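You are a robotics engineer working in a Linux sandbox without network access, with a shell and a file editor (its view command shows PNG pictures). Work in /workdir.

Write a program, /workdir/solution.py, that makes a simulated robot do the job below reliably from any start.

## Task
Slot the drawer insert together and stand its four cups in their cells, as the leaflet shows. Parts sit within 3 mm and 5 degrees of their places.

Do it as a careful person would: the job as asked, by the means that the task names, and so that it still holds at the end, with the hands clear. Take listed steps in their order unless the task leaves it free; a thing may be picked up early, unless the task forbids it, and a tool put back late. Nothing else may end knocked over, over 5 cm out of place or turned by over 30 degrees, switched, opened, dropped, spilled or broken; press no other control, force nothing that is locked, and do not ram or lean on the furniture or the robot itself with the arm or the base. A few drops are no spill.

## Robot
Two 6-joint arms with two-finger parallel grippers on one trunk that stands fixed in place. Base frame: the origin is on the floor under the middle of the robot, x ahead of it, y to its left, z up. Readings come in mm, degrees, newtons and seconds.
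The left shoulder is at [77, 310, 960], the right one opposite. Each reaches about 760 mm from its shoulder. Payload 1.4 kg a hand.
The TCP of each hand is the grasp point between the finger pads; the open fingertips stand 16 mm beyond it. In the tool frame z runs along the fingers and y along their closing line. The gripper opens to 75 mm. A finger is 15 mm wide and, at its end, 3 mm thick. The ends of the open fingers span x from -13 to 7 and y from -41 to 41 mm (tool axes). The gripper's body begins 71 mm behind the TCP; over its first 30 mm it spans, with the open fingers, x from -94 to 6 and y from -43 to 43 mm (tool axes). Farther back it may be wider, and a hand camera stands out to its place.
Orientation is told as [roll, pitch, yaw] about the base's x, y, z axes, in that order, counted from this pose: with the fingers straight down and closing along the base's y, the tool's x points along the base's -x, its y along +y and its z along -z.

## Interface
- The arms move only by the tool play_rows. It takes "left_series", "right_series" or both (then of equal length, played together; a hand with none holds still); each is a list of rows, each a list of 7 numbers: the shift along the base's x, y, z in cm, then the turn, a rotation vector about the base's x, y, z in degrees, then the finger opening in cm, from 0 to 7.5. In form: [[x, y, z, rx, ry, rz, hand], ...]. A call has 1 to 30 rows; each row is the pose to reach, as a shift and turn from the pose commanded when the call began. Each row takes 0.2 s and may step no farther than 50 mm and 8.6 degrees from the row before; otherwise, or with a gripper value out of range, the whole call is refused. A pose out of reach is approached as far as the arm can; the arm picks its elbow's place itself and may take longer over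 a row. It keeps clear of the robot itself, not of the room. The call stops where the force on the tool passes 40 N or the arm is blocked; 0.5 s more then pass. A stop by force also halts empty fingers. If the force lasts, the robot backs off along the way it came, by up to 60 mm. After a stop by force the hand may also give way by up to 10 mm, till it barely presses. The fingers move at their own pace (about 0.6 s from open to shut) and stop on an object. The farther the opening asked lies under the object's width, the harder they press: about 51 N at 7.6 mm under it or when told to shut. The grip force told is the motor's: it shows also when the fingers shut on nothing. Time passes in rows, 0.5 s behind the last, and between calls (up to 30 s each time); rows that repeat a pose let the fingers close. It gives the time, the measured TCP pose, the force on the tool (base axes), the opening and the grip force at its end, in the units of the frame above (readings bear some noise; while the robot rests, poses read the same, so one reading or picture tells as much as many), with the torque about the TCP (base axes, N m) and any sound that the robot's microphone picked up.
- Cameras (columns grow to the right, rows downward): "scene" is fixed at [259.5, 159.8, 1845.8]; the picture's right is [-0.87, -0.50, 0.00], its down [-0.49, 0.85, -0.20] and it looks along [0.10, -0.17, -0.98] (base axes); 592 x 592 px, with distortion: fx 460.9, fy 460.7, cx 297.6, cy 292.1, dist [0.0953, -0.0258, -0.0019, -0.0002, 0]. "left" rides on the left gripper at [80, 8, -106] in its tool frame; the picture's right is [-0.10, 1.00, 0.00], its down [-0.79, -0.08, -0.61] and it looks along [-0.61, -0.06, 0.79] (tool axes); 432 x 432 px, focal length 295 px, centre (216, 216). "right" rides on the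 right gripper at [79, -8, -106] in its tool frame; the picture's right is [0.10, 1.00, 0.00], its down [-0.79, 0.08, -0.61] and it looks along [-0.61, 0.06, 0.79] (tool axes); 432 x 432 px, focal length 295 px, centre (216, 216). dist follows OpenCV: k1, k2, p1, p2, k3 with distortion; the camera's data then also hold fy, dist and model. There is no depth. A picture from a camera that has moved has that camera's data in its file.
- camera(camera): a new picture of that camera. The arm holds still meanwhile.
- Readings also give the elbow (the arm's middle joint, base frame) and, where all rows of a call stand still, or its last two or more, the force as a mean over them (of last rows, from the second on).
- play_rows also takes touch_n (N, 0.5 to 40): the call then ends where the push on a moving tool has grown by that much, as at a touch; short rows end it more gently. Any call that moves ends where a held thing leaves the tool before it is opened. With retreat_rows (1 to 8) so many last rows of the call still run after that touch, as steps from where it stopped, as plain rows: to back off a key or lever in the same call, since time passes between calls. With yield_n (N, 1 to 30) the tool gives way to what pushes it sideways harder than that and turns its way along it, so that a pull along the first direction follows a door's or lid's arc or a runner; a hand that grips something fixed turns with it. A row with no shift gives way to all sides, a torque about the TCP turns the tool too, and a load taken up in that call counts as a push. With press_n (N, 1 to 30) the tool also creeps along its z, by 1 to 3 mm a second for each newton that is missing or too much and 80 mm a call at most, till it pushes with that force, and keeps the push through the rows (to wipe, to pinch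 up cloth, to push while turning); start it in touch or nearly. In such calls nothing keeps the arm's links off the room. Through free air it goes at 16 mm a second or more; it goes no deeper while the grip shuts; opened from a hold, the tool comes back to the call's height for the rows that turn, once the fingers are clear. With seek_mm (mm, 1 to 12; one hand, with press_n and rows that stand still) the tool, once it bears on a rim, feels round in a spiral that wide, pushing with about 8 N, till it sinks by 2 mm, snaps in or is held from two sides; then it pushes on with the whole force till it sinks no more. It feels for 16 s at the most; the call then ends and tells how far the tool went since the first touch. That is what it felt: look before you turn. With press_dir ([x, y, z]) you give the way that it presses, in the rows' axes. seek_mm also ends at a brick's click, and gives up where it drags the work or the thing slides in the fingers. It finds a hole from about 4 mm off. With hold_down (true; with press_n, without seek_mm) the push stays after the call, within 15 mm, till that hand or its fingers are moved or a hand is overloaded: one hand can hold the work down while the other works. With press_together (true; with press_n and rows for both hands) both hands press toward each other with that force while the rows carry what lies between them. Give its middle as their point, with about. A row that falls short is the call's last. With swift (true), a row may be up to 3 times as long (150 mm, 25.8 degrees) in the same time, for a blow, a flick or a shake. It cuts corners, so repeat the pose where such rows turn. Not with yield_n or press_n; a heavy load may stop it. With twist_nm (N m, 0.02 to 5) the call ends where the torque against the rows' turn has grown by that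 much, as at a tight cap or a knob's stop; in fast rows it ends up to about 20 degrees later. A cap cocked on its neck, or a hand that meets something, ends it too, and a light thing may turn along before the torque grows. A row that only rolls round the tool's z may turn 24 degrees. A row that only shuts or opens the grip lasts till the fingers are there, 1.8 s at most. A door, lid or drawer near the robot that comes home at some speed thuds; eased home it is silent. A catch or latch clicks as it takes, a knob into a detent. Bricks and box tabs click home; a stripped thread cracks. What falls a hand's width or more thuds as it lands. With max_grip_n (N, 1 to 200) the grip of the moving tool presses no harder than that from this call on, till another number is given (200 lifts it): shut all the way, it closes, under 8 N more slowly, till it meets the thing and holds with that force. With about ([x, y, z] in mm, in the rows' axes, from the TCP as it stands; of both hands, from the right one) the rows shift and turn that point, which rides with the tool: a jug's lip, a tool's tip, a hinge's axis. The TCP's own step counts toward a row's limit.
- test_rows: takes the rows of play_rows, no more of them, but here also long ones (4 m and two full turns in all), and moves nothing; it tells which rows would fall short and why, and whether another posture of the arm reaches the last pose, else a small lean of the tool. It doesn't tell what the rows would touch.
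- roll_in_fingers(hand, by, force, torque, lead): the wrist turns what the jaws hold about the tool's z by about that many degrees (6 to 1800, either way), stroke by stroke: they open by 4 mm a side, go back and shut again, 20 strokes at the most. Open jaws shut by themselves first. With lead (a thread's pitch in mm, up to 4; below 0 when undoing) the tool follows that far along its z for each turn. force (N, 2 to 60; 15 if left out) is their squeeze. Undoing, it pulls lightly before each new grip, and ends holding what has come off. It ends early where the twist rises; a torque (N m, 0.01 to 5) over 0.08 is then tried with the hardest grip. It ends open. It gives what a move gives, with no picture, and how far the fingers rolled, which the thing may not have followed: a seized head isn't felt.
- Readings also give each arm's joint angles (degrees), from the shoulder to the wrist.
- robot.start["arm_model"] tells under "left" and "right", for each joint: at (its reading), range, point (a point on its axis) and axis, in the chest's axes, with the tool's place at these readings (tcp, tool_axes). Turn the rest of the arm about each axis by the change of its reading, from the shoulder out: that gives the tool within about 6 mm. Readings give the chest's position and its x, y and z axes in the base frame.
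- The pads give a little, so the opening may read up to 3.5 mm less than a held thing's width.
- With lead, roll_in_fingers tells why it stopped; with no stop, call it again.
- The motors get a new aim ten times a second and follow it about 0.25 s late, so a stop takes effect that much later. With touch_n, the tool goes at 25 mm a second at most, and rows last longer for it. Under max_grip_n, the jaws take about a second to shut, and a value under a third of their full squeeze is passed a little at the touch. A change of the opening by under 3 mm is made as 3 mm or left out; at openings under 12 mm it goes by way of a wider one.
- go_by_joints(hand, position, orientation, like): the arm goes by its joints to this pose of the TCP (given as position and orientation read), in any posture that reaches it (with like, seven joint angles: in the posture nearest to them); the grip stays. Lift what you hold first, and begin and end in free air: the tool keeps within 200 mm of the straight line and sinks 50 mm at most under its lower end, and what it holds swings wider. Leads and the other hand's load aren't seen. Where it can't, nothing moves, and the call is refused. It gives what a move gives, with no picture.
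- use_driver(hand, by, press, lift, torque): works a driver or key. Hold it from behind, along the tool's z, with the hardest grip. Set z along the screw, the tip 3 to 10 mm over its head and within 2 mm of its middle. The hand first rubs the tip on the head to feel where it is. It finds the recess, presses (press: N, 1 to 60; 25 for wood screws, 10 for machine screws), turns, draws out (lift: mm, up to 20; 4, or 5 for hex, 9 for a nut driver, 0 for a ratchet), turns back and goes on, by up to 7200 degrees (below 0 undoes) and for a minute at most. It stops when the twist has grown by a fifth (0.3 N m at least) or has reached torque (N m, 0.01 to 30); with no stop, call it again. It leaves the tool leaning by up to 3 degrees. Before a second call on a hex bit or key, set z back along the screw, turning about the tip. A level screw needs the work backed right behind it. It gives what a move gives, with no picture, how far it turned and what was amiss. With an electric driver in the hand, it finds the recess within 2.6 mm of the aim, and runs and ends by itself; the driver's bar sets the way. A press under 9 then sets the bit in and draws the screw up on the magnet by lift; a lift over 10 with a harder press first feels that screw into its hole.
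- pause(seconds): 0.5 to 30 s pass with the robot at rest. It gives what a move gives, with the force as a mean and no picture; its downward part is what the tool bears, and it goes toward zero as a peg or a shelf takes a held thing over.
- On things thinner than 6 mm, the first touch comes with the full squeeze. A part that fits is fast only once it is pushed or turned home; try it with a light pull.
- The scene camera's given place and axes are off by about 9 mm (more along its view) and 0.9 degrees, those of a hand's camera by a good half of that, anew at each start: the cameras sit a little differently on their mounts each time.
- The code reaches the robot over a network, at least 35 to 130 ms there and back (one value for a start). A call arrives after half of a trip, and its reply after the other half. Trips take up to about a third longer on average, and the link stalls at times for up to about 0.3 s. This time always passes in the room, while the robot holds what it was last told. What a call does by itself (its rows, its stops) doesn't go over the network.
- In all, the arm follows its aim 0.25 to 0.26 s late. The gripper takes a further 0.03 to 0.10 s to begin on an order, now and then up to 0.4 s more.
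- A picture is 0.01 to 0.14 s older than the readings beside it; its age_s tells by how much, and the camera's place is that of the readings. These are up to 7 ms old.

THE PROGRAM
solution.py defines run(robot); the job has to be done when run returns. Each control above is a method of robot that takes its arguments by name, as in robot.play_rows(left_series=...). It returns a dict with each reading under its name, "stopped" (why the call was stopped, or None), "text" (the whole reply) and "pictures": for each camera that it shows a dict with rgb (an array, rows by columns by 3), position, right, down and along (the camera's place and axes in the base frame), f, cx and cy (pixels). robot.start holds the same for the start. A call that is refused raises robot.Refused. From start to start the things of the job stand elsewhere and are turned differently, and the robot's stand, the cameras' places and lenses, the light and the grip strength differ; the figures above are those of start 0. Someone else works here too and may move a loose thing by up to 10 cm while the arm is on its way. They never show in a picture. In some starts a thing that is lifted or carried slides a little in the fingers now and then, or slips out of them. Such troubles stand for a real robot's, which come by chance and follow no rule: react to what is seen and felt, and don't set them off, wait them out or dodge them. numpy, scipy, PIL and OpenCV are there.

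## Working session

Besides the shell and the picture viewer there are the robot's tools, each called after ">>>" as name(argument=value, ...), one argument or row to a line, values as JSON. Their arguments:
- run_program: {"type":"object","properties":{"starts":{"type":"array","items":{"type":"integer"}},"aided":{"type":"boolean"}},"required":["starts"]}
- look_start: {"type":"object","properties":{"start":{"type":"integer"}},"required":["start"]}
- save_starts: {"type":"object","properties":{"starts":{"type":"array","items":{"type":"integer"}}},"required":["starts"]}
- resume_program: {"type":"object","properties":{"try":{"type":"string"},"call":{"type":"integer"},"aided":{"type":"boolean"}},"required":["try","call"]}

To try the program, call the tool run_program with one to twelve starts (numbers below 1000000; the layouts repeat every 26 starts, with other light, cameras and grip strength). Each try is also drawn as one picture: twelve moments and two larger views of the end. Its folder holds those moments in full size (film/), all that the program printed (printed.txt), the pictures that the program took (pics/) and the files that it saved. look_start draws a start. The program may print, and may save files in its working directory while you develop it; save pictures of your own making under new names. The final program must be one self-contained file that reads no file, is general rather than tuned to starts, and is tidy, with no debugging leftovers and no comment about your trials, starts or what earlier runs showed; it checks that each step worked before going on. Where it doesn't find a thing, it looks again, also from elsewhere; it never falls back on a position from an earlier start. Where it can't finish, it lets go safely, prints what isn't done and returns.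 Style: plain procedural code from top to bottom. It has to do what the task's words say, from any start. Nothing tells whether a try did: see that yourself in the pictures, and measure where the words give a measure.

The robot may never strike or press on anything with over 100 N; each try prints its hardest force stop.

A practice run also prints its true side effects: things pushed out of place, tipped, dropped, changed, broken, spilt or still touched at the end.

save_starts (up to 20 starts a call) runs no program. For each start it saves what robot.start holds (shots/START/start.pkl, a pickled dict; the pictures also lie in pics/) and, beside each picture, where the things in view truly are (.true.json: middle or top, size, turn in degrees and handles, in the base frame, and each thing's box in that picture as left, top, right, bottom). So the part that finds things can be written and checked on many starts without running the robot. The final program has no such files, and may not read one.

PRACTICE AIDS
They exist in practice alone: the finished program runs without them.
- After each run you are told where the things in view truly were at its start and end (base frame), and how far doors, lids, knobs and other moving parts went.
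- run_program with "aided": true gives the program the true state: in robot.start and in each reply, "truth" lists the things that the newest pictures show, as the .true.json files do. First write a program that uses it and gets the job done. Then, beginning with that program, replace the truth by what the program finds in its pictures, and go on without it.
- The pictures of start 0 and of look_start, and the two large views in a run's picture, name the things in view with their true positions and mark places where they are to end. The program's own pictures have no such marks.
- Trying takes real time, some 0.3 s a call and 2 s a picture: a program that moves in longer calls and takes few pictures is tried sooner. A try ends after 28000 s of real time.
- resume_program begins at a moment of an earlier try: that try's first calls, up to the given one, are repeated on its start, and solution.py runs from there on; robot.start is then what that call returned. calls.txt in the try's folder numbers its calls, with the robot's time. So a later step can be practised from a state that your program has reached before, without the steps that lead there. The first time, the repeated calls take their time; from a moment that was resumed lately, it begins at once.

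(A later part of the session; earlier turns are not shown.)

```bash
cd /workdir && cat src/d_vision.py
```

```text
# ---------------------------------------------------------------- seeing

CHANNELS = np.array([[1 / 3, 1 / 3, 1 / 3], [1.6, -1.6, 0], [0.5, 0.5, -1]]).T   # brightness and two hues


def project(picture, points):
    """Pixels of points that are given in the camera's axes."""
    z = np.maximum(points[..., 2], 1e-3)
    x, y = points[..., 0] / z, points[..., 1] / z
    if picture.get("dist") is not None:
        k1, k2, p1, p2, k3 = picture["dist"]
        r = np.minimum(x * x + y * y, 1.5)
        x, y = x * k + 2 * p1 * x * y + p2 * (r + 2 * x * x), y * k + p1 * (r + 2 * y * y) + 2 * p2 * x * y
    return np.stack([picture["f"] * x + picture["cx"], picture.get("fy", picture["f"]) * y + picture["cy"]], -1)


def rays(picture, pixels):
    K = np.array([[picture["f"], 0, picture["cx"]], [0, picture.get("fy", picture["f"]), picture["cy"]], [0, 0, 1]])
    dist = picture.get("dist")
    flat = cv2.undistortPoints(pixels.reshape(-1, 1, 2), K, None if dist is None else np.asarray(dist, float))
    return np.c_[flat.reshape(-1, 2), np.ones(len(flat))]


def hand_solids(hand, T, gap):
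    """Point clouds whose hulls hold the fingers, the gripper, its motor and its camera."""
    fingers = [(FINGER + [0, gap / 2, 0]) * [1, s, 1] for s in (1, -1)]
    rest = [GRIPPER_BODY, corners([-80, -8, -36, 36, -200, -110]), corners([-10, 98, -18, 18, -124, -90]) + [0, 8 * SIDE[hand], 0]]
    return [carry(T, cloud) for cloud in fingers + rest]


def robot_mask(view):
    """The pixels that the robot itself may cover."""
    picture, to_camera = view["picture"], inv(where(view["camera"]))
    mask = np.zeros(picture["rgb"].shape[:2], np.uint8)
    for hand in HANDS:
        clouds = hand_solids(hand, where(hand), arms[hand]["gap"])
        if view["camera"] == hand + " camera":
            clouds = clouds[:3]
        else:
            joints = chain(hand, true_joints(hand, arms[hand]["q"], now["x"]))[1]
            cube = corners([-40, 40] * 3)
            clouds += [np.vstack([a + cube, b + cube]) for a, b in zip(joints[1:4], joints[2:5])]
        for cloud in clouds:
            points = carry(to_camera, cloud)
            front, behind = points[points[:, 2] > 8][:, None], points[points[:, 2] <= 8][None]
            if len(front):
                cut = front + (behind - front) * ((front[..., 2:] - 8) / (front[..., 2:] - behind[..., 2:]))
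                pixels = project(picture, np.vstack([front[:, 0], cut.reshape(-1, 3)]))
                cv2.fillConvexPoly(mask, cv2.convexHull(np.clip(pixels, -2e4, 2e4).astype(np.int32)), 1)
    return cv2.dilate(mask, np.ones((9, 9), np.uint8)) > 0


def snap(camera):
    """Take a picture; the view is good for as long as the arms stand still."""
    reply = now["robot"].camera(camera=camera)
    take_readings(reply)
    if camera in HANDS:
        loosen(camera, [0.08, 0.08, 0.08, 0.03, 0.03, 0.03])
    picture = reply["pictures"][camera]
    view = {"camera": camera + " camera", "picture": picture, "rgb": picture["rgb"].astype(np.float32)}
    view["mask"] = robot_mask(view)
    return view


def solids(x):
    return {name: where(name, x) for name, thing in things.items()
            if thing["shape"] is not None and len(thing["shape"]["boxes"]) and known(name)}


def cast(origin, directions, poses):
    """How far each ray goes, and roughly what colour (as a logarithm) it meets there."""
    reach, colour = np.full(len(directions), np.inf), np.full((len(directions), 3), np.nan)
    for name, T in poses.items():
        shape = things[name]["shape"]
        start, along = carry(inv(T), origin), directions @ T[:3, :3]
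        step = 1 / np.where(np.abs(along) < 1e-9, 1e-9, along)
        low, high = shape["boxes"][:, 0::2] - start, shape["boxes"][:, 1::2] - start
        a, b = low.min(0) * step, high.max(0) * step
        near = np.flatnonzero(np.minimum(a, b).max(1) <= np.maximum(a, b).min(1))
        a, b = low * step[near, None], high * step[near, None]
        entry = np.minimum(a, b)
        t = entry.max(2)
        t[(t > np.maximum(a, b).min(2)) | (t < 0)] = np.inf
        first = np.arange(len(near)), t.argmin(1)
        hit = t[first] < reach[near]
        t, face, near = t[first][hit], entry[first][hit].argmax(1), near[hit]
        shade = 0.6 * (1 - np.abs(T[2, face])) + 0.6 * inside(shape["dark"], start + along[near] * t[:, None])
        reach[near], colour[near] = t, shape["colour"] - shade[:, None]
    return reach, colour


def visible_edges(view, name, x, poses):
    """The pieces of a thing's edges that should show in the view, and how they should look."""
    shape, picture = things[name]["shape"], view["picture"]
    T, camera = where(name, x), where(view["camera"], x)
    to_camera = inv(camera) @ T
    middles, spans = shape["middles"].copy(), shape["spans"]
    outward = np.cross(middles - inv(to_camera)[:3, 3], spans)
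    outward /= norm(outward, axis=1)[:, None]
    bulge, radii = (outward * shape["bulges"]).sum(1), norm(shape["bulges"], axis=1)
    usable = np.abs(bulge) >= 0.707 * radii
    middles += outward * (np.sign(bulge) * radii)[:, None]
    a, b = (project(picture, carry(to_camera, middles + s * spans)) for s in (-1, 1))
    size = view["mask"].shape[0]
    usable &= (carry(to_camera, middles)[:, 2] > 25) & (norm(b - a, axis=1) > 1.5)
    usable &= (np.minimum(a, b).min(1) > 3) & (np.maximum(a, b).max(1) < size - 4)
    own_fingers = not len(shape["boxes"])
    if not own_fingers:
        for end in (a, b):
            column, row = np.clip(end, 0, size - 1).astype(int).T
            usable &= ~view["mask"][row, column]
    k = np.flatnonzero(usable)
    ends = carry(T, np.vstack([middles[k] - 0.7 * spans[k], middles[k] + 0.7 * spans[k]]))
    k = k[(cast(camera[:3, 3], ends - camera[:3, 3], poses)[0].reshape(2, -1) > 0.998).all(0)]
    if not len(k):
        return None
    points = carry(to_camera, middles[k])
    pixels, tangent = project(picture, points), (b - a)[k] / 2
    normal = tangent[:, ::-1] * [-1, 1] / norm(tangent, axis=1)[:, None]
    inward = ((project(picture, carry(to_camera, shape["middles"][k])) - pixels) * normal).sum(1)
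    beside = pixels + np.array([side + (side * inward > 0) * inward for side in (-2.2, -0.4, 0.4, 2.2)])[..., None] * normal
    colour = cast(camera[:3, 3], rays(picture, beside) @ camera[:3, :3].T, {} if own_fingers else poses)[1].reshape(4, -1, 3)
    alone = np.nan_to_num(np.abs(colour[0] - colour[1]) + np.abs(colour[2] - colour[3])).sum(1) < 0.05
    slope = np.stack([((project(picture, points + 0.1 * axis) - pixels) * normal).sum(1) * 10
                      for axis in to_camera[:3, :3].T], 1)
    return {"pixels": pixels, "tangent": tangent, "normal": normal, "alone": alone | (radii[k] > 0),
            "contrast": np.nan_to_num(colour[2] - colour[1]) @ CHANNELS, "index": k,
            "weight": np.clip(norm(tangent, axis=1) / 3, 0.3, 1),
            "slope": np.c_[slope, np.radians(np.cross(middles[k], slope))]}


def edge_strength(view, edges, offsets, spread):
    """At each offset across each piece: how much it looks like that edge, and the plain gradient."""
    grid = (edges["pixels"][:, None, None] + offsets[:, None, None] * edges["normal"][:, None, None]
            + np.linspace(-1, 1, 7)[:, None] * edges["tangent"][:, None, None]).astype(np.float32)
    strips = cv2.remap(view["rgb"], grid.reshape(len(grid), -1, 2), None, cv2.INTER_LINEAR,
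                       borderMode=cv2.BORDER_REPLICATE).reshape(len(grid), len(offsets), 7, 3)
    tones = np.log(strips + 15) @ CHANNELS
    steps = tones[:, spread:] - tones[:, :-spread]
    step, scatter = steps.mean(2), np.sqrt(steps.var(2).sum(2))
    size, expected = norm(step, axis=2), norm(edges["contrast"], axis=1)[:, None]
    agreement = (step * edges["contrast"][:, None]).sum(2) / (size * expected + 1e-6)
    against = np.clip((expected - 0.15) / 0.3, 0, 1) * np.clip(0.6 - agreement, 0, 1)
    plain = norm((strips[:, spread:] - strips[:, :-spread]).mean(2), axis=2)
    return size * size / (size + 0.7 * scatter + 1e-6) * (1 - 0.85 * against), plain


def all_edges(view, slopes, x):
    """The visible edges of several things, with their slopes taken to the fit's unknowns."""
    poses, found = solids(x), []
    for i, (name, slope) in enumerate(slopes.items()):
        edges = visible_edges(view, name, x, poses)
        if edges:
            found.append({**edges, "slope": edges["slope"] @ slope, "owner": np.full(len(edges["index"]), i)})
    return {key: np.concatenate([edges[key] for edges in found]) for key in found[0]} if found else None


def rough_fits(view, edges):
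    """The few best alignments within the uncertainty, by a random search from coarse to fine."""
    J, random = edges["slope"], now["random"]
    spread = np.sqrt((J * J).sum(1).mean())
    reach = int(np.clip(3.5 * spread + 5, 8, 80))
    strength = edge_strength(view, edges, np.arange(-reach - 1.0, reach + 2), 2)[0]
    peaks = np.where(strength >= maximum_filter1d(strength, 3, axis=1), strength / (strength + 0.12), 0)
    scales, ways = np.linalg.eigh(J.T @ J / len(J))
    scales = np.maximum(scales, 1e-9)
    trials = random.normal(size=(2500, J.shape[1])) * 1.25
    trials[0] = 0
    offsets, blur = np.arange(-reach, reach + 1), max(spread / 3.5, 1)
    while True:
        near = np.minimum(peaks @ np.exp(-0.5 * ((offsets[:, None] - offsets) / blur) ** 2), 1)
        gain = np.log(0.25 + 0.75 * near / (near.mean(1, keepdims=True) + 0.08)) * edges["weight"][:, None]
        gain = np.pad(gain, ((0, 0), (1, 1)), constant_values=-0.3).astype(np.float32)
        for _ in range(2):
            columns = np.clip(np.rint(trials @ J.T).astype(int) + reach + 1, 0, 2 * reach + 2)
            scores = gain[np.arange(len(J)), columns].sum(1) - (trials ** 2).sum(1)
            kept, rest = [], np.argsort(-scores)[:500]
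            while len(rest) and len(kept) < 12:
                kept.append(rest[0])
                rest = rest[((trials[rest] - trials[rest[0]]) @ ways) ** 2 @ scales > (1.2 * blur) ** 2]
            best, scores = trials[kept], scores[kept]
            jitter = random.normal(size=(70 * len(best), J.shape[1])) * random.uniform(0.3, 1, (70 * len(best), 1))
            trials = np.vstack([best, np.repeat(best, 70, 0) + (jitter * np.minimum(0.5 * blur / np.sqrt(scales), 0.6)) @ ways.T])
        if blur <= 1:
            return best[scores > scores[0] - 0.3 * abs(scores[0]) - 3][:4]
        blur = max(1, blur * 0.6)


def fine_fit(view, slopes, basis, u, windows):
    """Robust least squares on the nearest picture edges, to a fraction of a pixel."""
    for window in windows:
        edges = all_edges(view, slopes, now["x"] + basis @ u)
        if edges is None:
            return None
        offsets = np.arange(-window - 1.5, window + 1.6, 0.5)
        strength, plain = edge_strength(view, edges, offsets, 4)
        offsets = offsets[2:-2]
        strength *= np.pad((plain[:, 1:-1] >= plain[:, 2:]) & (plain[:, 1:-1] > plain[:, :-2]), ((0, 0), (1, 1)))
        rows = np.arange(len(strength))
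        k = np.clip((strength * np.exp(-0.5 * (offsets / window) ** 2)).argmax(1), 1, len(offsets) - 2)
        before, top, after = (plain[rows, k + d] for d in (-1, 0, 1))
        offset = offsets[k] + 0.25 * np.clip((before - after) / np.minimum(before - 2 * top + after, -1e-6), -1, 1)
        clear = strength[rows, k] ** 2 / (strength[rows, k] ** 2 + 0.08 ** 2)
        trust = clear * edges["weight"] * np.where(edges["alone"], 1, 0.25) / 0.6 ** 2
        J, change = edges["slope"], np.zeros(len(u))
        for scale in (0.6 * window, 0.4 * window, 0.6, 0.6):
            weight = trust / (1 + ((offset - J @ change) / scale) ** 2) ** 2
            information = J.T @ (J * weight[:, None]) + np.eye(len(u))
            change = np.linalg.solve(information, J.T @ (weight * offset) - u)
        u = u + change
    support = clear * np.exp(-0.5 * ((offset - J @ change) / 0.8) ** 2)
    return {"u": u, "covariance": inv(information), "score": (support - 0.3).sum() - 0.5 * u @ u,
            "count": support.sum(), "share": support.mean(), "edges": edges, "support": support}


def match(view, names):
    """The best fit of some things, with what stands in them, to a view. The filter stays as it is."""
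    owners = {part: name for name in names for part in with_load(name)} | {name: name for name in names}
    H = np.vstack([sensitivity(part, view["camera"]) for part in owners])
    scales, ways = np.linalg.eigh(H @ now["P"] @ H.T)
    basis = now["P"] @ H.T @ ways[:, scales > 1e-6] / np.sqrt(scales[scales > 1e-6])
    slopes = dict(zip(owners, np.split(H @ basis, len(owners))))
    edges = all_edges(view, slopes, now["x"])
    if edges is None:
        return None
    fits = [fine_fit(view, slopes, basis, u, (4, 2.5)) for u in [np.zeros(basis.shape[1]), *rough_fits(view, edges)]]
    fits = [fit for fit in fits if fit]
    fit = fits and fine_fit(view, slopes, basis, max(fits, key=lambda f: f["score"])["u"], (2, 1.5))
    if not fit:
        return None
    owner = np.array(list(owners.values()))[fit["edges"]["owner"]]
    found = {name: fit["support"][(owner == name) & (fit["edges"]["alone"] | (fit["support"] > 0.4))] for name in names}
    trace_fit(view, found, fit)  #DEV
    return {**fit, "basis": basis,
            "seen": [name for name, support in found.items() if support.sum() >= 8 and support.mean() >= 0.47],
            "missed": [name for name, support in found.items() if len(support) >= 10 and support.mean() < 0.47]}


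def accept(fit):
    basis = fit["basis"]
    now["x"] = now["x"] + basis @ fit["u"]
    now["P"] = now["P"] - basis @ (np.eye(len(fit["u"])) - fit["covariance"]) @ basis.T


def fit_further(view, names, fit):
    """Fit again, allowing that the missed things have moved. If that finds them, the filter allows it too."""
    x, P = now["x"], now["P"]
    best = fit["score"] + 4, fit, x, P
    held = [name for name in fit["missed"] if things[name]["parent"] in HANDS]
    if any(name not in CUPS and view["camera"].startswith(things[name]["parent"]) for name in held):
        return fit   # a board shows only its edge to the hand that holds it
    for guess in (0, 13, -13, 26, -26) if held else (0,):
        now.update(x=x.copy(), P=P.copy())
        for name in fit["missed"]:
            if name in held:
                allow_slide(name, 6, 6, guess)
            else:
                loosen(name, [3, 2, 6, 2, 2, 1] if things[name]["parent"] else [20, 20, 0, 0, 0, 7])
        second = match(view, names)
        if second and second["score"] > best[0] and set(second["seen"]) & set(fit["missed"]):
            best = second["score"], second, now["x"], now["P"]
    note("  MISSED", fit["missed"], "->", best[1]["missed"])  #DEV
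    now.update(x=best[2], P=best[3])
    return best[1]


def observe(view, names):
    """Fit things to a view and tell the filter. Gives those that were seen."""
    names = [name for name in names if known(name)]
    fit = match(view, names) if names else None
    if fit and fit["missed"]:
        fit = fit_further(view, names, fit)
    if fit and fit["missed"]:
        names = [name for name in names if name not in fit["missed"]]
        fit = match(view, names) if names else None
    if not fit or not fit["seen"]:
        return []
    accept(fit)
    return fit["seen"]


def look(hand, *names):
    return observe(snap(hand), names)
```

```bash
cd /workdir && cat src/e_motion.py src/f_find.py
```

```text
# ---------------------------------------------------------------- moving

# How far each joint's command has to lead before the joint follows, going up and going down.
FRICTION = np.array([[0.4, 1.15, 0.75, 0.65, 0.65, 0.7], [0.4, 1.65, 0.9, 0.75, 0.7, 0.65]])


def play(commands, **options):
    """Play lists of commanded poses, one list a hand. False if the robot stopped short."""
    length = max(len(poses) for poses in commands.values())
    tracks = {hand: [arms[hand]["command"]] for hand in commands}
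    for k in range(length):
        steps = {hand: (tracks[hand][-1], poses[min(k, len(poses) - 1)]) for hand, poses in commands.items()}
        n = int(max(max(norm(difference(*s)[:3]) / 48, norm(difference(*s)[3:]) / 8.3) for s in steps.values())) + 1
        for hand, (a, b) in steps.items():
            tracks[hand] += [between(a, b, (i + 1) / n) for i in range(n)]
    for first in range(1, len(next(iter(tracks.values()))), 30):
        series = {}
        for hand, track in tracks.items():
            origin = arms[hand]["command"]
            series[hand + "_series"] = [[*map(float, (T[:3, 3] - origin[:3, 3]) / 10),
                                         *map(float, turn_vector(T[:3, :3] @ origin[:3, :3].T)),
                                         float(arms[hand]["opening"]) / 10] for T in track[first:first + 30]]
            arms[hand]["command"] = track[first:first + 30][-1]
        reply = now["robot"].play_rows(**series, **options)
        take_readings(reply)
        cut_short = reply["stopped"] or "out of reach" in reply["text"]
        for hand in tracks if cut_short else ():
            note("STOPPED", reply["stopped"], [l for l in reply["text"].split("\n") if "reach" in l])  #DEV
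            arm = arms[hand]
            lead = np.clip(solve_joints(hand, arm["command"])[0] - arm["q"], -arm["band"][1], arm["band"][0])
            arm.update(command=chain(hand, arm["q"] + lead * (not reply["stopped"]))[2], adrift=True)
        check_holds()
        if cut_short:
            return False
    return True


def check_holds():
    for hand in HANDS:
        name = arms[hand]["holds"]
        if name and arms[hand]["gap"] < size_of(name)[1]:
            arms[hand]["holds"] = None
            things[name]["known"] = False
            raise Mishap(f"the {name} slipped out of the {hand} hand")


def follow(paths, free=True):
    """Move along lists of joint angles, leading each joint by its friction.

    In free air, what is left over at the end corrects the friction, or after a stop the command itself.
    """
    commands, ends = {}, {}
    for hand, path in paths.items():
        arm = arms[hand]
        up, down = arm["band"]
        lead = np.clip(solve_joints(hand, arm["command"])[0] - arm["q"], -down, up)
        path = np.vstack([path, path[-1], path[-1]])
        turning_point, direction, commands[hand] = arm["q"], np.zeros(6), []
        for k, q in enumerate(path):
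            step = path[min(k + 1, len(path) - 1)] - turning_point
            moves = (step * direction > 0) | (np.abs(step) > 0.07)
            direction = np.where(moves, np.sign(step), direction)
            turning_point = turning_point + moves * step
            lead = np.where(direction > 0, up, np.where(direction < 0, -down, lead))
            aim = np.where(direction != 0, q, arm["q"]) + lead
            commands[hand].append(chain(hand, aim)[2])
        ends[hand] = (arm["q"], aim, direction)
    done = play(commands)
    for hand, (before, aim, direction) in ends.items() if done and free else ():
        arm = arms[hand]
        if arm["adrift"]:
            lead = np.where(direction > 0, arm["band"][0], -arm["band"][1])
            arm.update(command=chain(hand, np.where(direction != 0, arm["q"] + lead, aim))[2], adrift=False)
            continue
        for j in np.flatnonzero(direction):
            band, way = arm["band"], int(direction[j] < 0)
            share = 0.3 if abs(arm["q"][j] - before[j]) > 10 else 0.6
            band[way, j] += share * (direction[j] * (aim[j] - arm["q"][j]) - band[way, j])
        arm["band"] = np.clip(arm["band"], 0.3 * FRICTION, 1.7 * FRICTION + 0.2)
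    return done


def eased(n):
    return (1 - np.cos(np.pi * np.arange(1, n + 1) / n)) / 2


def slide(hand, *goals, pace=10, free=True):
    """Move the tool on straight lines through true poses, by about pace mm a row."""
    path, start = [], where(hand)
    for goal in goals:
        d = difference(start, goal)
        sweep = np.abs(joints_for(hand, goal)[0] - joints_for(hand, start)[0]).max()
        n = int(max(norm(d[:3]) + 3 * norm(d[3:]), 5 * sweep) / pace) + 1
        path += [joints_for(hand, between(start, goal, share))[0] for share in eased(n)]
        start = goal
    return follow({hand: np.clip(path, JOINT_LOW - [0, 0, 4, 2, 2, 3], JOINT_HIGH + 2)}, free)


def settle(hand, goal, within=1.2, tries=4):
    """Close the last millimetres to a true pose."""
    for _ in range(tries):
        d = difference(where(hand), goal)
        if norm(d[:3]) < within and norm(d[3:]) < 0.35 * within:
            break
        slide(hand, goal, pace=6)


def set_opening(hand, opening, force=None):
    if opening != arms[hand]["opening"]:
        arms[hand]["opening"] = opening
        play({hand: [arms[hand]["command"]] * (8 if force else 5)}, **({"max_grip_n": force} if force else {}))


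# ---------------------------------------------------------------- keeping clear

TALLEST = 72   # nothing that the hands pass over stands higher
HAND_BALLS = np.array([[0, 0, 0, 25], [-12, 0, -38, 48], [-44, 0, -88, 66], [-44, 0, -160, 52], [30, 0, -112, 30], [80, 0, -106, 34]])


def reachable(hand, T, stretch=502):
    q, reach = joints_for(hand, T)
    return reach < stretch and (q > JOINT_LOW).all() and (q < JOINT_HIGH).all()


def drawn_in(hand, T):
    """The pose, brought nearer to the shoulder if it is too far out."""
    inward = (shoulder_axis(hand) - T[:3, 3]) * [1, 1, 0]
    return pose(inward / norm(inward) * max(0, 1.1 * (joints_for(hand, T)[1] - 500))) @ T


def load_points(hand):
    """Points along the lower and upper side of what the hand holds, in the tool's axes."""
    name = arms[hand]["holds"]
    if not name:
        return np.zeros((0, 3))
    half, _, height = size_of(name)
    return carry(inv(where(hand)) @ where(name), [[x, 0, z] for x in np.linspace(-half, half, 7) for z in (0, height)])


def arm_balls(hand, T):
    """Balls that cover the arm and its load with the tool at T, each as middle and radius."""
    joints = chain(hand, solve_joints(hand, T)[0])[1]
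    links = [[*(a + share * (b - a)), 48] for a, b in zip(joints[1:3], joints[2:4]) for share in (0.25, 0.5, 0.75, 1)]
    load = carry(T, load_points(hand))
    return np.vstack([np.c_[carry(T, HAND_BALLS[:, :3]), HAND_BALLS[:, 3]], links, np.c_[load, np.full(len(load), 25)]])


def fine_balls(hand, T, gap):
    """Small balls along the fingers and the gripper's lower side, and one round the camera."""
    share = np.linspace(0, 1, 6)[:, None]
    finger = np.vstack([(1 - share) * [x, gap / 2 + 1, 15, 2] + share * [far, gap / 2 + 9, -62, 9] for x, far in ((4, 6), (-6, -52))])
    body = [[x, y, -80, 18] for x in (-88, -44, 0) for y in (-40, 0, 40)]
    balls = np.vstack([finger, finger * [1, -1, 1, 1], body, [86, 8 * SIDE[hand], -117, 20]])
    return np.c_[carry(T, balls[:, :3]), balls[:, 3]]


def clearance(balls, others):
    return (norm(balls[:, None, :3] - others[:, :3], axis=2) - balls[:, 3:] - others[:, 3]).min()


def room(balls, ignore):
    """The least distance between some balls and the known things."""
    gaps = []
    for name, T in solids(now["x"]).items():
        if name not in ignore:
            boxes, points = things[name]["shape"]["boxes"], carry(inv(T), balls[:, :3])
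            outside = np.maximum(np.maximum(boxes[:, 0::2].min(0) - points, points - boxes[:, 1::2].max(0)), 0)
            gaps.append((norm(outside, axis=1) - balls[:, 3]).min())
    return min(gaps)


def rest_pose(hand):
    return tool_pose((280, 450 * SIDE[hand], TABLE_Z + 250), 0, 5)


def best_way(hand, start, T):
    """A path of joint angles to a true pose, over the things and past the other arm, and its margin."""
    end, others, load = joints_for(hand, T)[0], arm_balls(OTHER[hand], where(OTHER[hand])), load_points(hand)
    rows = int(max(norm(chain(hand, start)[2][:3, 3] - T[:3, 3]) / 28, np.abs(end - start).max() / 5)) + 3
    ways = []
    for up, back in ((0, 0), (40, 0), (100, 0), (40, 90), (150, 90)):
        path, margins = [], []
        for share in [0, *eased(rows + (up + back) // 15)]:
            arch = np.sin(np.pi * share) ** 0.6 if 0 < share < 1 else 0
            bent = pose([-back * arch, 0, up * arch]) @ chain(hand, start + share * (end - start))[2]
            path.append(np.clip(solve_joints(hand, bent)[0], JOINT_LOW - 4, JOINT_HIGH + 4))
            tool = true_tool(hand, path[-1], now["x"])
            balls = fine_balls(hand, tool, arms[hand]["gap"])
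            lowest = np.r_[balls[:, 2] - balls[:, 3], carry(tool, load)[:, 2]].min()
            margins.append([lowest - TABLE_Z - TALLEST - 15, clearance(arm_balls(hand, tool), others) - 42])
        excused = np.minimum(np.minimum(margins[0], [margins[-1][0], margins[-1][1] if arms[OTHER[hand]]["holds"] else 0]) - 2, 0)
        ways.append(((margins - excused).min(), path[1:]))
        if ways[-1][0] >= 0:
            break
    return max(ways, key=lambda way: way[0])


def travel(hand, T):
    """Go through free air to a true pose; if the other arm is in the way, go round or park it."""
    other = OTHER[hand]
    margin, path = best_way(hand, arms[hand]["q"], T)
    if margin < 0:
        mover = hand if arms[other]["holds"] else other
        note("   parks", mover, margin)  #DEV
        follow({mover: best_way(mover, arms[mover]["q"], rest_pose(mover))[1]})
        margin, path = best_way(hand, arms[hand]["q"], T)
    if margin < -15 or not follow({hand: path}):
        raise Mishap(f"the {hand} arm's way is blocked")


def view_pose(hand, target, yaw, slant, distance):
    """The tool's pose from which its camera sees the target, at that slant from the vertical, clear of the fingers."""
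    sight = tool_pose((0, 0, 0), yaw, slant)[:3, 2]
    return tool_pose(target - distance * sight, yaw, slant - 24) @ pose([-80, -8 * SIDE[hand], 106])


def go_to_view(hand, points, yaw, slant, distance, busy=()):
    """Go to the pose nearest to the wished view that sees the points past the other arm's busy poses."""
    points = np.atleast_2d(points)
    others = np.vstack([arm_balls(OTHER[hand], T) for T in busy or [rest_pose(OTHER[hand])]])
    changes = [(a, b, c) for a in range(-75, 76, 15) for b in range(-30, 31, 10) for c in range(0, 241, 40)]
    for a, b, c in sorted(changes, key=lambda v: norm(np.divide(v, [30, 15, 70]))):
        T = view_pose(hand, points.mean(0), yaw + a, slant + b, distance + c)
        if not 20 < slant + b < 72 or T[2, 3] < TABLE_Z + 125 or T[0, 3] < 200 or not reachable(hand, T, 495):
            continue
        lens = carry(T, [80, 0, -106])
        sights = np.array([[*(lens + share * (p - lens)), 0] for p in points for share in np.arange(0.2, 0.7, 0.1)])
        if clearance(arm_balls(hand, T), others) > 58 and clearance(sights, others) > 0:
            note("   view", hand, yaw + a, slant + b, distance + c)  #DEV
            return travel(hand, T)
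    raise Mishap("there is no place to look from")


# ---------------------------------------------------------------- spotting things in a picture

BRIGHTNESS, REDNESS, TEALNESS = (0.3, 0.5, 0.2), (1, -0.6, -0.2), (-1, 0.5, 0.5)


def tones_at(view, points):
    """Logarithms of the picture's colours at a grid of points; hidden ones get the usual tone."""
    points = carry(inv(where(view["camera"])), points)
    pixels = project(view["picture"], points).astype(np.float32)
    hidden = cv2.remap(view["mask"].astype(np.uint8), pixels, None, cv2.INTER_NEAREST, borderValue=1) > 0
    tones = np.log(cv2.remap(view["rgb"], pixels, None, cv2.INTER_LINEAR) + 15)
    hidden |= points[..., 2] < 20
    if not hidden.all():
        tones[hidden] = np.median(tones[~hidden], 0)
    return tones


def stencil(inner, outer, yaw, radius, cell):
    """A filter that takes the mean over some rectangles, less the mean over the rest of some larger ones."""
    grid = np.arange(-radius, radius + 0.01, cell / 2)
    points = np.stack(np.meshgrid(grid, grid, [0.0], indexing="ij"), -1).reshape(-1, 3) @ turn([0, 0, yaw])
    core, rest = (inside(np.array([[*r, -1, 1] for r in group], float), points) for group in (inner, outer))
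    rest &= ~core
    weights = (core / core.sum() - rest / rest.sum()).reshape(len(grid), -1)
    return 4 * cv2.GaussianBlur(weights, (3, 3), 0)[::2, ::2].astype(np.float32)


def scan(view, heights, region, channel, patterns, yaws, number, apart):
    """The best places for patterns that all show at these heights over the table: score, x, y and yaw."""
    reach = max(np.hypot(max(map(abs, r[:2])), max(map(abs, r[2:]))) for _, outer in patterns for r in outer)
    cell = 1 if reach < 100 else 2
    radius = int(reach / cell + 1) * cell
    xs, ys = (np.arange(low - radius, high + radius, cell) for low, high in (region[:2], region[2:]))
    planes = [np.stack(np.meshgrid(xs, ys, [TABLE_Z + z], indexing="ij"), -1)[:, :, 0] for z in heights]
    plan = np.mean([tones_at(view, plane) @ channel for plane in planes], 0).astype(np.float32)
    scores = np.array([np.min([cv2.matchTemplate(plan, stencil(*pattern, yaw, radius, cell), cv2.TM_CCORR)
                               for pattern in patterns], 0) for yaw in yaws])
    best, found = scores.max(0), []
    for _ in range(number):
        i, j = np.unravel_index(best.argmax(), best.shape)
        found.append((best[i, j], region[0] + cell * i, region[2] + cell * j, yaws[scores[:, i, j].argmax()]))
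        cv2.circle(best, (int(j), int(i)), int(apart / cell), -9, -1)
    return found


def square(x, y):
    return [(-x, x, -y, y)]


def set_on_table(name, x, y, yaw, spread, turn_spread):
    put(name, None, pose([x, y, TABLE_Z], [0, 0, yaw]), [spread, spread, 0.1, 0.03, 0.03, turn_spread])


def try_places(view, name, places, spread, turn_spread, count):
    """Fit a thing at each of some places. Keep the best fit, or else count the thing as lost."""
    best = None
    for place in places:
        set_on_table(name, *place[-3:], spread, turn_spread)
        fit = match(view, [name])
        if fit and fit["count"] >= count and fit["share"] >= 0.55 and (best is None or fit["score"] > best[1]["score"]):
            best = place, fit
    if best:
        set_on_table(name, *best[0][-3:], spread, turn_spread)
        accept(best[1])
    things[name]["known"] = best is not None


def spot_frame(view):
    pattern = square(FRAME_X, FRAME_Y), square(FRAME_X + 16, FRAME_Y + 16)
    found = scan(view, (0, FRAME_H), (340, 680, -280, 280), REDNESS, [pattern], np.arange(-30, 31, 3), 2, 30)
    try_places(view, "frame", found, 15, 3.5, 50)


def spot_rack(view):
    y = where("frame")[1, 3]
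    tops = [(-size_of(name)[0], size_of(name)[0], RACK[name] - 3, RACK[name] + 3) for name in with_load("rack")[1:]]
    found = scan(view, [50], (400, 660, y + 140, y + 400), BRIGHTNESS, [(tops, square(150, 85))], np.arange(-10, 11, 2), 3, 22)
    try_places(view, "rack", found, 9, 3, 35)


def spot_holder(view):
    y = where("frame")[1, 3]
    blocks = [(x - 12, x + 12, -14, 14) for x in (-90, 90)], [(x - 22, x + 22, -20, 20) for x in (-90, 90)]
    found = scan(view, [12], (400, 660, y - 300, y - 100), BRIGHTNESS, [blocks], np.arange(-12, 13, 3), 3, 15)
    try_places(view, "holder", found, 8, 3, 25)


def spot_cups(view):
    """Look for the cups whose places are not known, by the four bright sides of their rims."""
    y = where("frame")[1, 3]
    bands = [((22.8, 26.4), (17, 29)), ((-26.4, -22.8), (-29, -17))]
    sides = [([(*rim, -18, 18)], [(*band, -18, 18)]) for rim, band in bands]
    sides += [([(-18, 18, *rim)], [(-18, 18, *band)]) for rim, band in bands]
    for score, u, v, yaw in scan(view, [CUP_H], (330, 860, y - 520, y + 60), BRIGHTNESS, sides, np.arange(0, 90, 6), 8, 45):
        mouth = carry(pose([u, v, TABLE_Z], [0, 0, yaw]), corners([-12, 12, -12, 12, CUP_H - 8, CUP_H]))
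        colour = "teal" if np.median(tones_at(view, mouth[None]) @ TEALNESS) > 0.2 else "white"
        missing = [name for name in CUPS if name.startswith(colour) and not known(name)]
        taken = [name for name in CUPS if known(name) and norm(where(name)[:2, 3] - [u, v]) < 45]
        if score > 0.11 and missing and not taken:
            note("   rim", colour, "%.2f %.0f %.0f" % (score, u, v))  #DEV
            try_places(view, missing[0], [(u, v, yaw)], 6, 5, 14)


def search(names, spot, hand, sights):
    """Look from one place after the other, at last with the scene camera, till the things are known.

    A sight is x, y, yaw, slant and distance.
    """
    for sight in [*sights, None]:
        if all(known(name) for name in names):
            return
        if sight:
            go_to_view(hand, [*sight[:2], TABLE_Z + 45], *sight[2:])
        else:
            park()
        view = snap(hand if sight else "scene")
        observe(view, ["frame"])
        spot(view)
    if not all(known(name) for name in names):
        raise Mishap("cannot find the " + " and the ".join(name for name in names if not known(name)))


def park():
    for hand in sorted(HANDS, key=lambda hand: where(hand)[0, 3]):
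        travel(hand, rest_pose(hand))


def find_frame(hand):
    s = SIDE[hand]
    search(["frame"], spot_frame, hand, [(490, 110 * s, -15 * s, 36, 480), (490, 0, -40 * s, 40, 480), (490, -60 * s, -30 * s, 45, 560)])


def find_rack():
    y = where("frame")[1, 3] + 240
    search(["rack"], spot_rack, "left", [(510, y, -10, 35, 340), (510, y, -30, 30, 460), (510, y + 50, 15, 35, 460)])


def find_holder():
    y = where("frame")[1, 3] - 165
    search(["holder"], spot_holder, "right", [(510, y, 5, 35, 340), (510, y, 40, 35, 300), (510, y - 30, 0, 30, 460)])


def find_cups():
    y = where("frame")[1, 3] - 280
    search(CUPS, spot_cups, "right", [(450, y, 0, 24, 420), (670, y, 0, 40, 400), (690, y + 90, 25, 35, 330), (690, y - 90, -10, 35, 330),
                                      (430, y + 100, 25, 25, 330), (430, y - 100, -15, 25, 330), (560, y, 45, 35, 360)])


def find_front():
    """Tell by the grooves for the short dividers whether the frame's FRONT is the near or the far side."""
    votes = 0
    for hand, yaw in (("left", -40), ("right", 40), ("left", -70), ("right", 70)):
        go_to_view(hand, carry(where("frame"), [-20, 0, 40]), yaw, 42, 380)
        view = snap(hand)
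        if observe(view, ["frame"]):
            for facing in (1, -1):
                things["frame"]["shape"] = frame_shape(facing)
                fit = match(view, ["frame"])
                votes += facing * fit["score"] if fit else 0
        note("   votes", votes)  #DEV
        now["facing"] = 1 if votes >= 0 else -1
        things["frame"]["shape"] = frame_shape(now["facing"])
        if abs(votes) > 8:
            return
    things["frame"]["known"] = False
    raise Mishap("cannot tell the frame's front")
```

```bash
cd /workdir && cat src/g_hand.py
```

```text
# ---------------------------------------------------------------- taking hold and letting go

def carrier(name):
    """The thing that stands on the table and bears this one, or else the thing itself."""
    parent = things[name]["parent"]
    return name if parent is None or parent in HANDS else parent


def close_on(hand, name, grip, hover, opening, widths, force):
    """Come down on a thing under the hand camera's guidance and shut the fingers; grip is the tool's pose on it."""
    def above(height):
        return drawn_in(hand, raised(where(name) @ grip, height))

    set_opening(hand, 75)
    travel(hand, above(hover + 50))
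    expected = where(name)
    look(hand, *dict.fromkeys([carrier(name), name]))
    slide(hand, above(hover))
    if name not in look(hand, *dict.fromkeys([carrier(name), name])):
        things[carrier(name)]["known"] = False
        raise Mishap(f"the {name} is not where it was")
    if norm(difference(expected, where(name))[:3]) > 25:
        raise Mishap(f"the {name} has moved")
    set_opening(hand, opening)
    settle(hand, above(hover))
    slide(hand, where(name) @ grip, pace=7)
    settle(hand, where(name) @ grip, within=1.5)
    miss = difference(where(name) @ grip, where(hand))
    if norm(miss[:3]) < 6:
        set_opening(hand, 0, force)
    note("   grip", name, miss, "gap", arms[hand]["gap"], now["reply"][hand + "_gripper_force"])  #DEV
    if not min(widths) - 4 < arms[hand]["gap"] < max(widths) + 2:
        let_go(hand, opening)
        raise Mishap(f"the {hand} hand missed the {name}")


def take(hand, name, grip, hover, opening, force):
    """Grip a part by its two faces; the pads square it up between them."""
    close_on(hand, name, grip, hover, opening, [2 * size_of(name)[1]], force)
    things[name]["origin"] = where(name)
    held = inv(where(hand)) @ where(name)
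    across = np.array([0, np.sign(held[1, 1]), 0])
    along = held[:3, 0] * [1, 0, 1] / norm(held[::2, 0])
    put(name, hand, pose(held[:3, 3] * [1, 0, 1], np.array([along, across, np.cross(along, across)]).T), [1.5, 0.4, 1.5, 0.5, 0.8, 0.5])
    arms[hand]["holds"] = name


def rise(hand, height):
    slide(hand, raised(where(hand), 30), drawn_in(hand, raised(where(hand), height)), pace=12, free=False)


def let_go(hand, opening):
    arms[hand]["holds"] = None
    set_opening(hand, opening)
    rise(hand, 85)
    set_opening(hand, 75)


def tool_for(hand, T):
    """The tool's pose that brings what the hand holds to T."""
    return T @ inv(where(arms[hand]["holds"])) @ where(hand)


# ---------------------------------------------------------------- moving the frame

def shift_frame(x):
    """Slide the frame over the table by its near wall, between the rack and the bar's holder."""
    for _ in range(3):
        find_frame("left")
        goal = pose([x, clear_lane(x), TABLE_Z])
        hand = "left" if goal[1, 3] > 0 else "right"
        close_on(hand, "frame", tool_pose((WALL / 2 - FRAME_X, 30.25 * now["facing"], 44), -90 * SIDE[hand], 15), 46, 36, [WALL], 200)
        grip = inv(where("frame")) @ where(hand)
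        slide(hand, goal @ grip, pace=6, free=False)
        settle(hand, goal @ grip, within=2, tries=1)
        reached = where(hand) @ inv(grip)
        set_on_table("frame", *reached[:2, 3], heading(reached), 4, 2)
        let_go(hand, 36)
        go_to_view(hand, carry(where("frame"), [-20, 0, 40]), -40 * SIDE[hand], 42, 380)
        things["frame"]["known"] = "frame" in look(hand, "frame")
        miss = difference(goal, where("frame"))
        note("   frame", miss)  #DEV
        if known("frame") and norm(miss[:2]) < 12 and abs(miss[5]) < 3:
            return
    raise Mishap("the frame does not slide to its place")


def clear_lane(x):
    """The y at which the frame, at that x, has the most room between the things beside it."""
    sides = np.array([[u, v, 8, 0] for u in np.linspace(-FRAME_X, FRAME_X, 31) for v in (-FRAME_Y, FRAME_Y)])
    middle = (where("rack")[1, 3] - 82 + where("holder")[1, 3] + 14) / 2
    return max(middle + np.arange(-12, 13, 2), key=lambda y: room(sides + [x, y, TABLE_Z, 0], ["table", *with_load("frame")]))


# ---------------------------------------------------------------- putting a part into the frame

def in_frame(x, y, z, yaw):
    """A pose that is told from the frame's FRONT, as the leaflet tells it."""
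    return pose(r=[0, 0, 90 - 90 * now["facing"]]) @ pose([x, y, z], [0, 0, yaw])


def off_seat(name, seat):
    return difference(where("frame") @ seat, where(name))


def watch(name, hand):
    """Measure the held part against the frame with both cameras. Either may have slid a little."""
    allow_slide(name, 1, 25 / size_of(name)[0] + 0.6)
    loosen("frame", [0.5, 0.5, 0, 0, 0, 0.15])
    seen = look(OTHER[hand], "frame", name) + look(hand, "frame", name)
    note("   in hand", now["x"][things[name]["slot"]])  #DEV
    return "frame" in seen and name in seen


def too_high(name, T):
    """How much higher than at T, in the frame, some corner of the part's foot is."""
    half, thick, _ = size_of(name)
    return carry(inv(where("frame") @ T) @ where(name), corners([-half, half, -thick, thick, 0, 0]))[:, 2].max()


def lower_in(hand, name, steps):
    """Line the held part up at the first of some poses in the frame and lower it through the others."""
    for attempt in range(5):
        goal = tool_for(hand, where("frame") @ steps[0])
        slide(hand, goal)
        settle(hand, goal, tries=2)
        sure = watch(name, hand)
        miss = off_seat(name, steps[0])
        note("   hover", miss, sure)  #DEV
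        if attempt and sure and norm(miss[:3]) < 2.5 and norm(miss[3:]) < 1.5:
            break
    if not sure or norm(miss[:3]) > 5:
        return False
    for T in steps[1:]:
        slide(hand, tool_for(hand, where("frame") @ T), pace=4, free=False)
        watch(name, hand)
        note("   step", off_seat(name, T), "high %.1f" % too_high(name, T), "F", np.array(now["reply"][hand + "_ft_force"]))  #DEV
        if too_high(name, T) > 7.5:
            return False
    return True


def centre(hand, name, seat):
    """Hold a cup in the middle of its cell, just over the floor, and with the fingertips clear of the walls."""
    for _ in range(4):
        balls = fine_balls(hand, tool_for(hand, where("frame") @ seat), arms[hand]["gap"])
        goal = raised(seat, max(4, TABLE_Z + FRAME_H + 3 - (balls[:, 2] - balls[:, 3]).min()))
        settle(hand, tool_for(hand, where("frame") @ goal), within=1, tries=3)
        watch(name, hand)
        note("   centre", seat[:3, :3] @ off_seat(name, seat)[:3])  #DEV
        if norm(off_seat(name, seat)[:2]) < 1.1:
            return


def is_seated(name, seat):
    miss = off_seat(name, seat)
    return norm(miss[:2]) < 3.5 and too_high(name, seat) < 3.5 and norm(miss[3:]) < 4


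def insert(hand, name, seat, steps, opening):
    """Carry the held part over the frame, put it into its seat, let go and check. False if it is still held."""
    watcher = OTHER[hand]
    half, _, height = size_of(name)
    for attempt in range(3):
        find_frame(watcher)
        high, low = (drawn_in(hand, tool_for(hand, raised(where("frame") @ seat, lift))) for lift in (100 - seat[2, 3], 0))
        travel(hand, high)
        ends = carry(where("frame") @ seat, [[-half, 0, height + 5], [half, 0, height + 5]])
        yaw = 20 if abs(seat[1, 0]) > 0.5 else 75
        go_to_view(watcher, ends, -SIDE[watcher] * (yaw + 20 * (attempt % 2)), 50, 240 + half / 2, [high, low])
        allow_slide(name, 3, 100 / half + 1)
        if "frame" not in look(watcher, "frame", name) + look(hand, "frame", name):
            things["frame"]["known"] = False
        elif lower_in(hand, name, [seat @ step for step in steps]):
            break
        else:
            note("   NOT IN")  #DEV
            rise(hand, max(30, 90 - seat[2, 3] - off_seat(name, seat)[2]))
    else:
        return False
    if name in CUPS:
        centre(hand, name, seat)
    put(name, "frame", seat, [2.5, 2.5, 0.5, 0.3, 0.3, 1] if name in CUPS else [1, 1, 1.5, 0.7, 0.5, 0.5])
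    let_go(hand, opening)
    seen = look(watcher, "frame", name)
    if name not in seen:
        go_to_view(hand, ends, -40 * SIDE[hand], 35, 320)
        seen = look(hand, "frame", name)
    note("   SEAT", name, seat[:3, :3] @ off_seat(name, seat)[:3], off_seat(name, seat)[3:], name in seen)  #DEV
    if name not in seen or not is_seated(name, seat):
        raise Mishap(f"the {name} did not stay in its place")
    put(name, "frame", seat, np.zeros(6))
    now["done"][name] = seat
    return True
```

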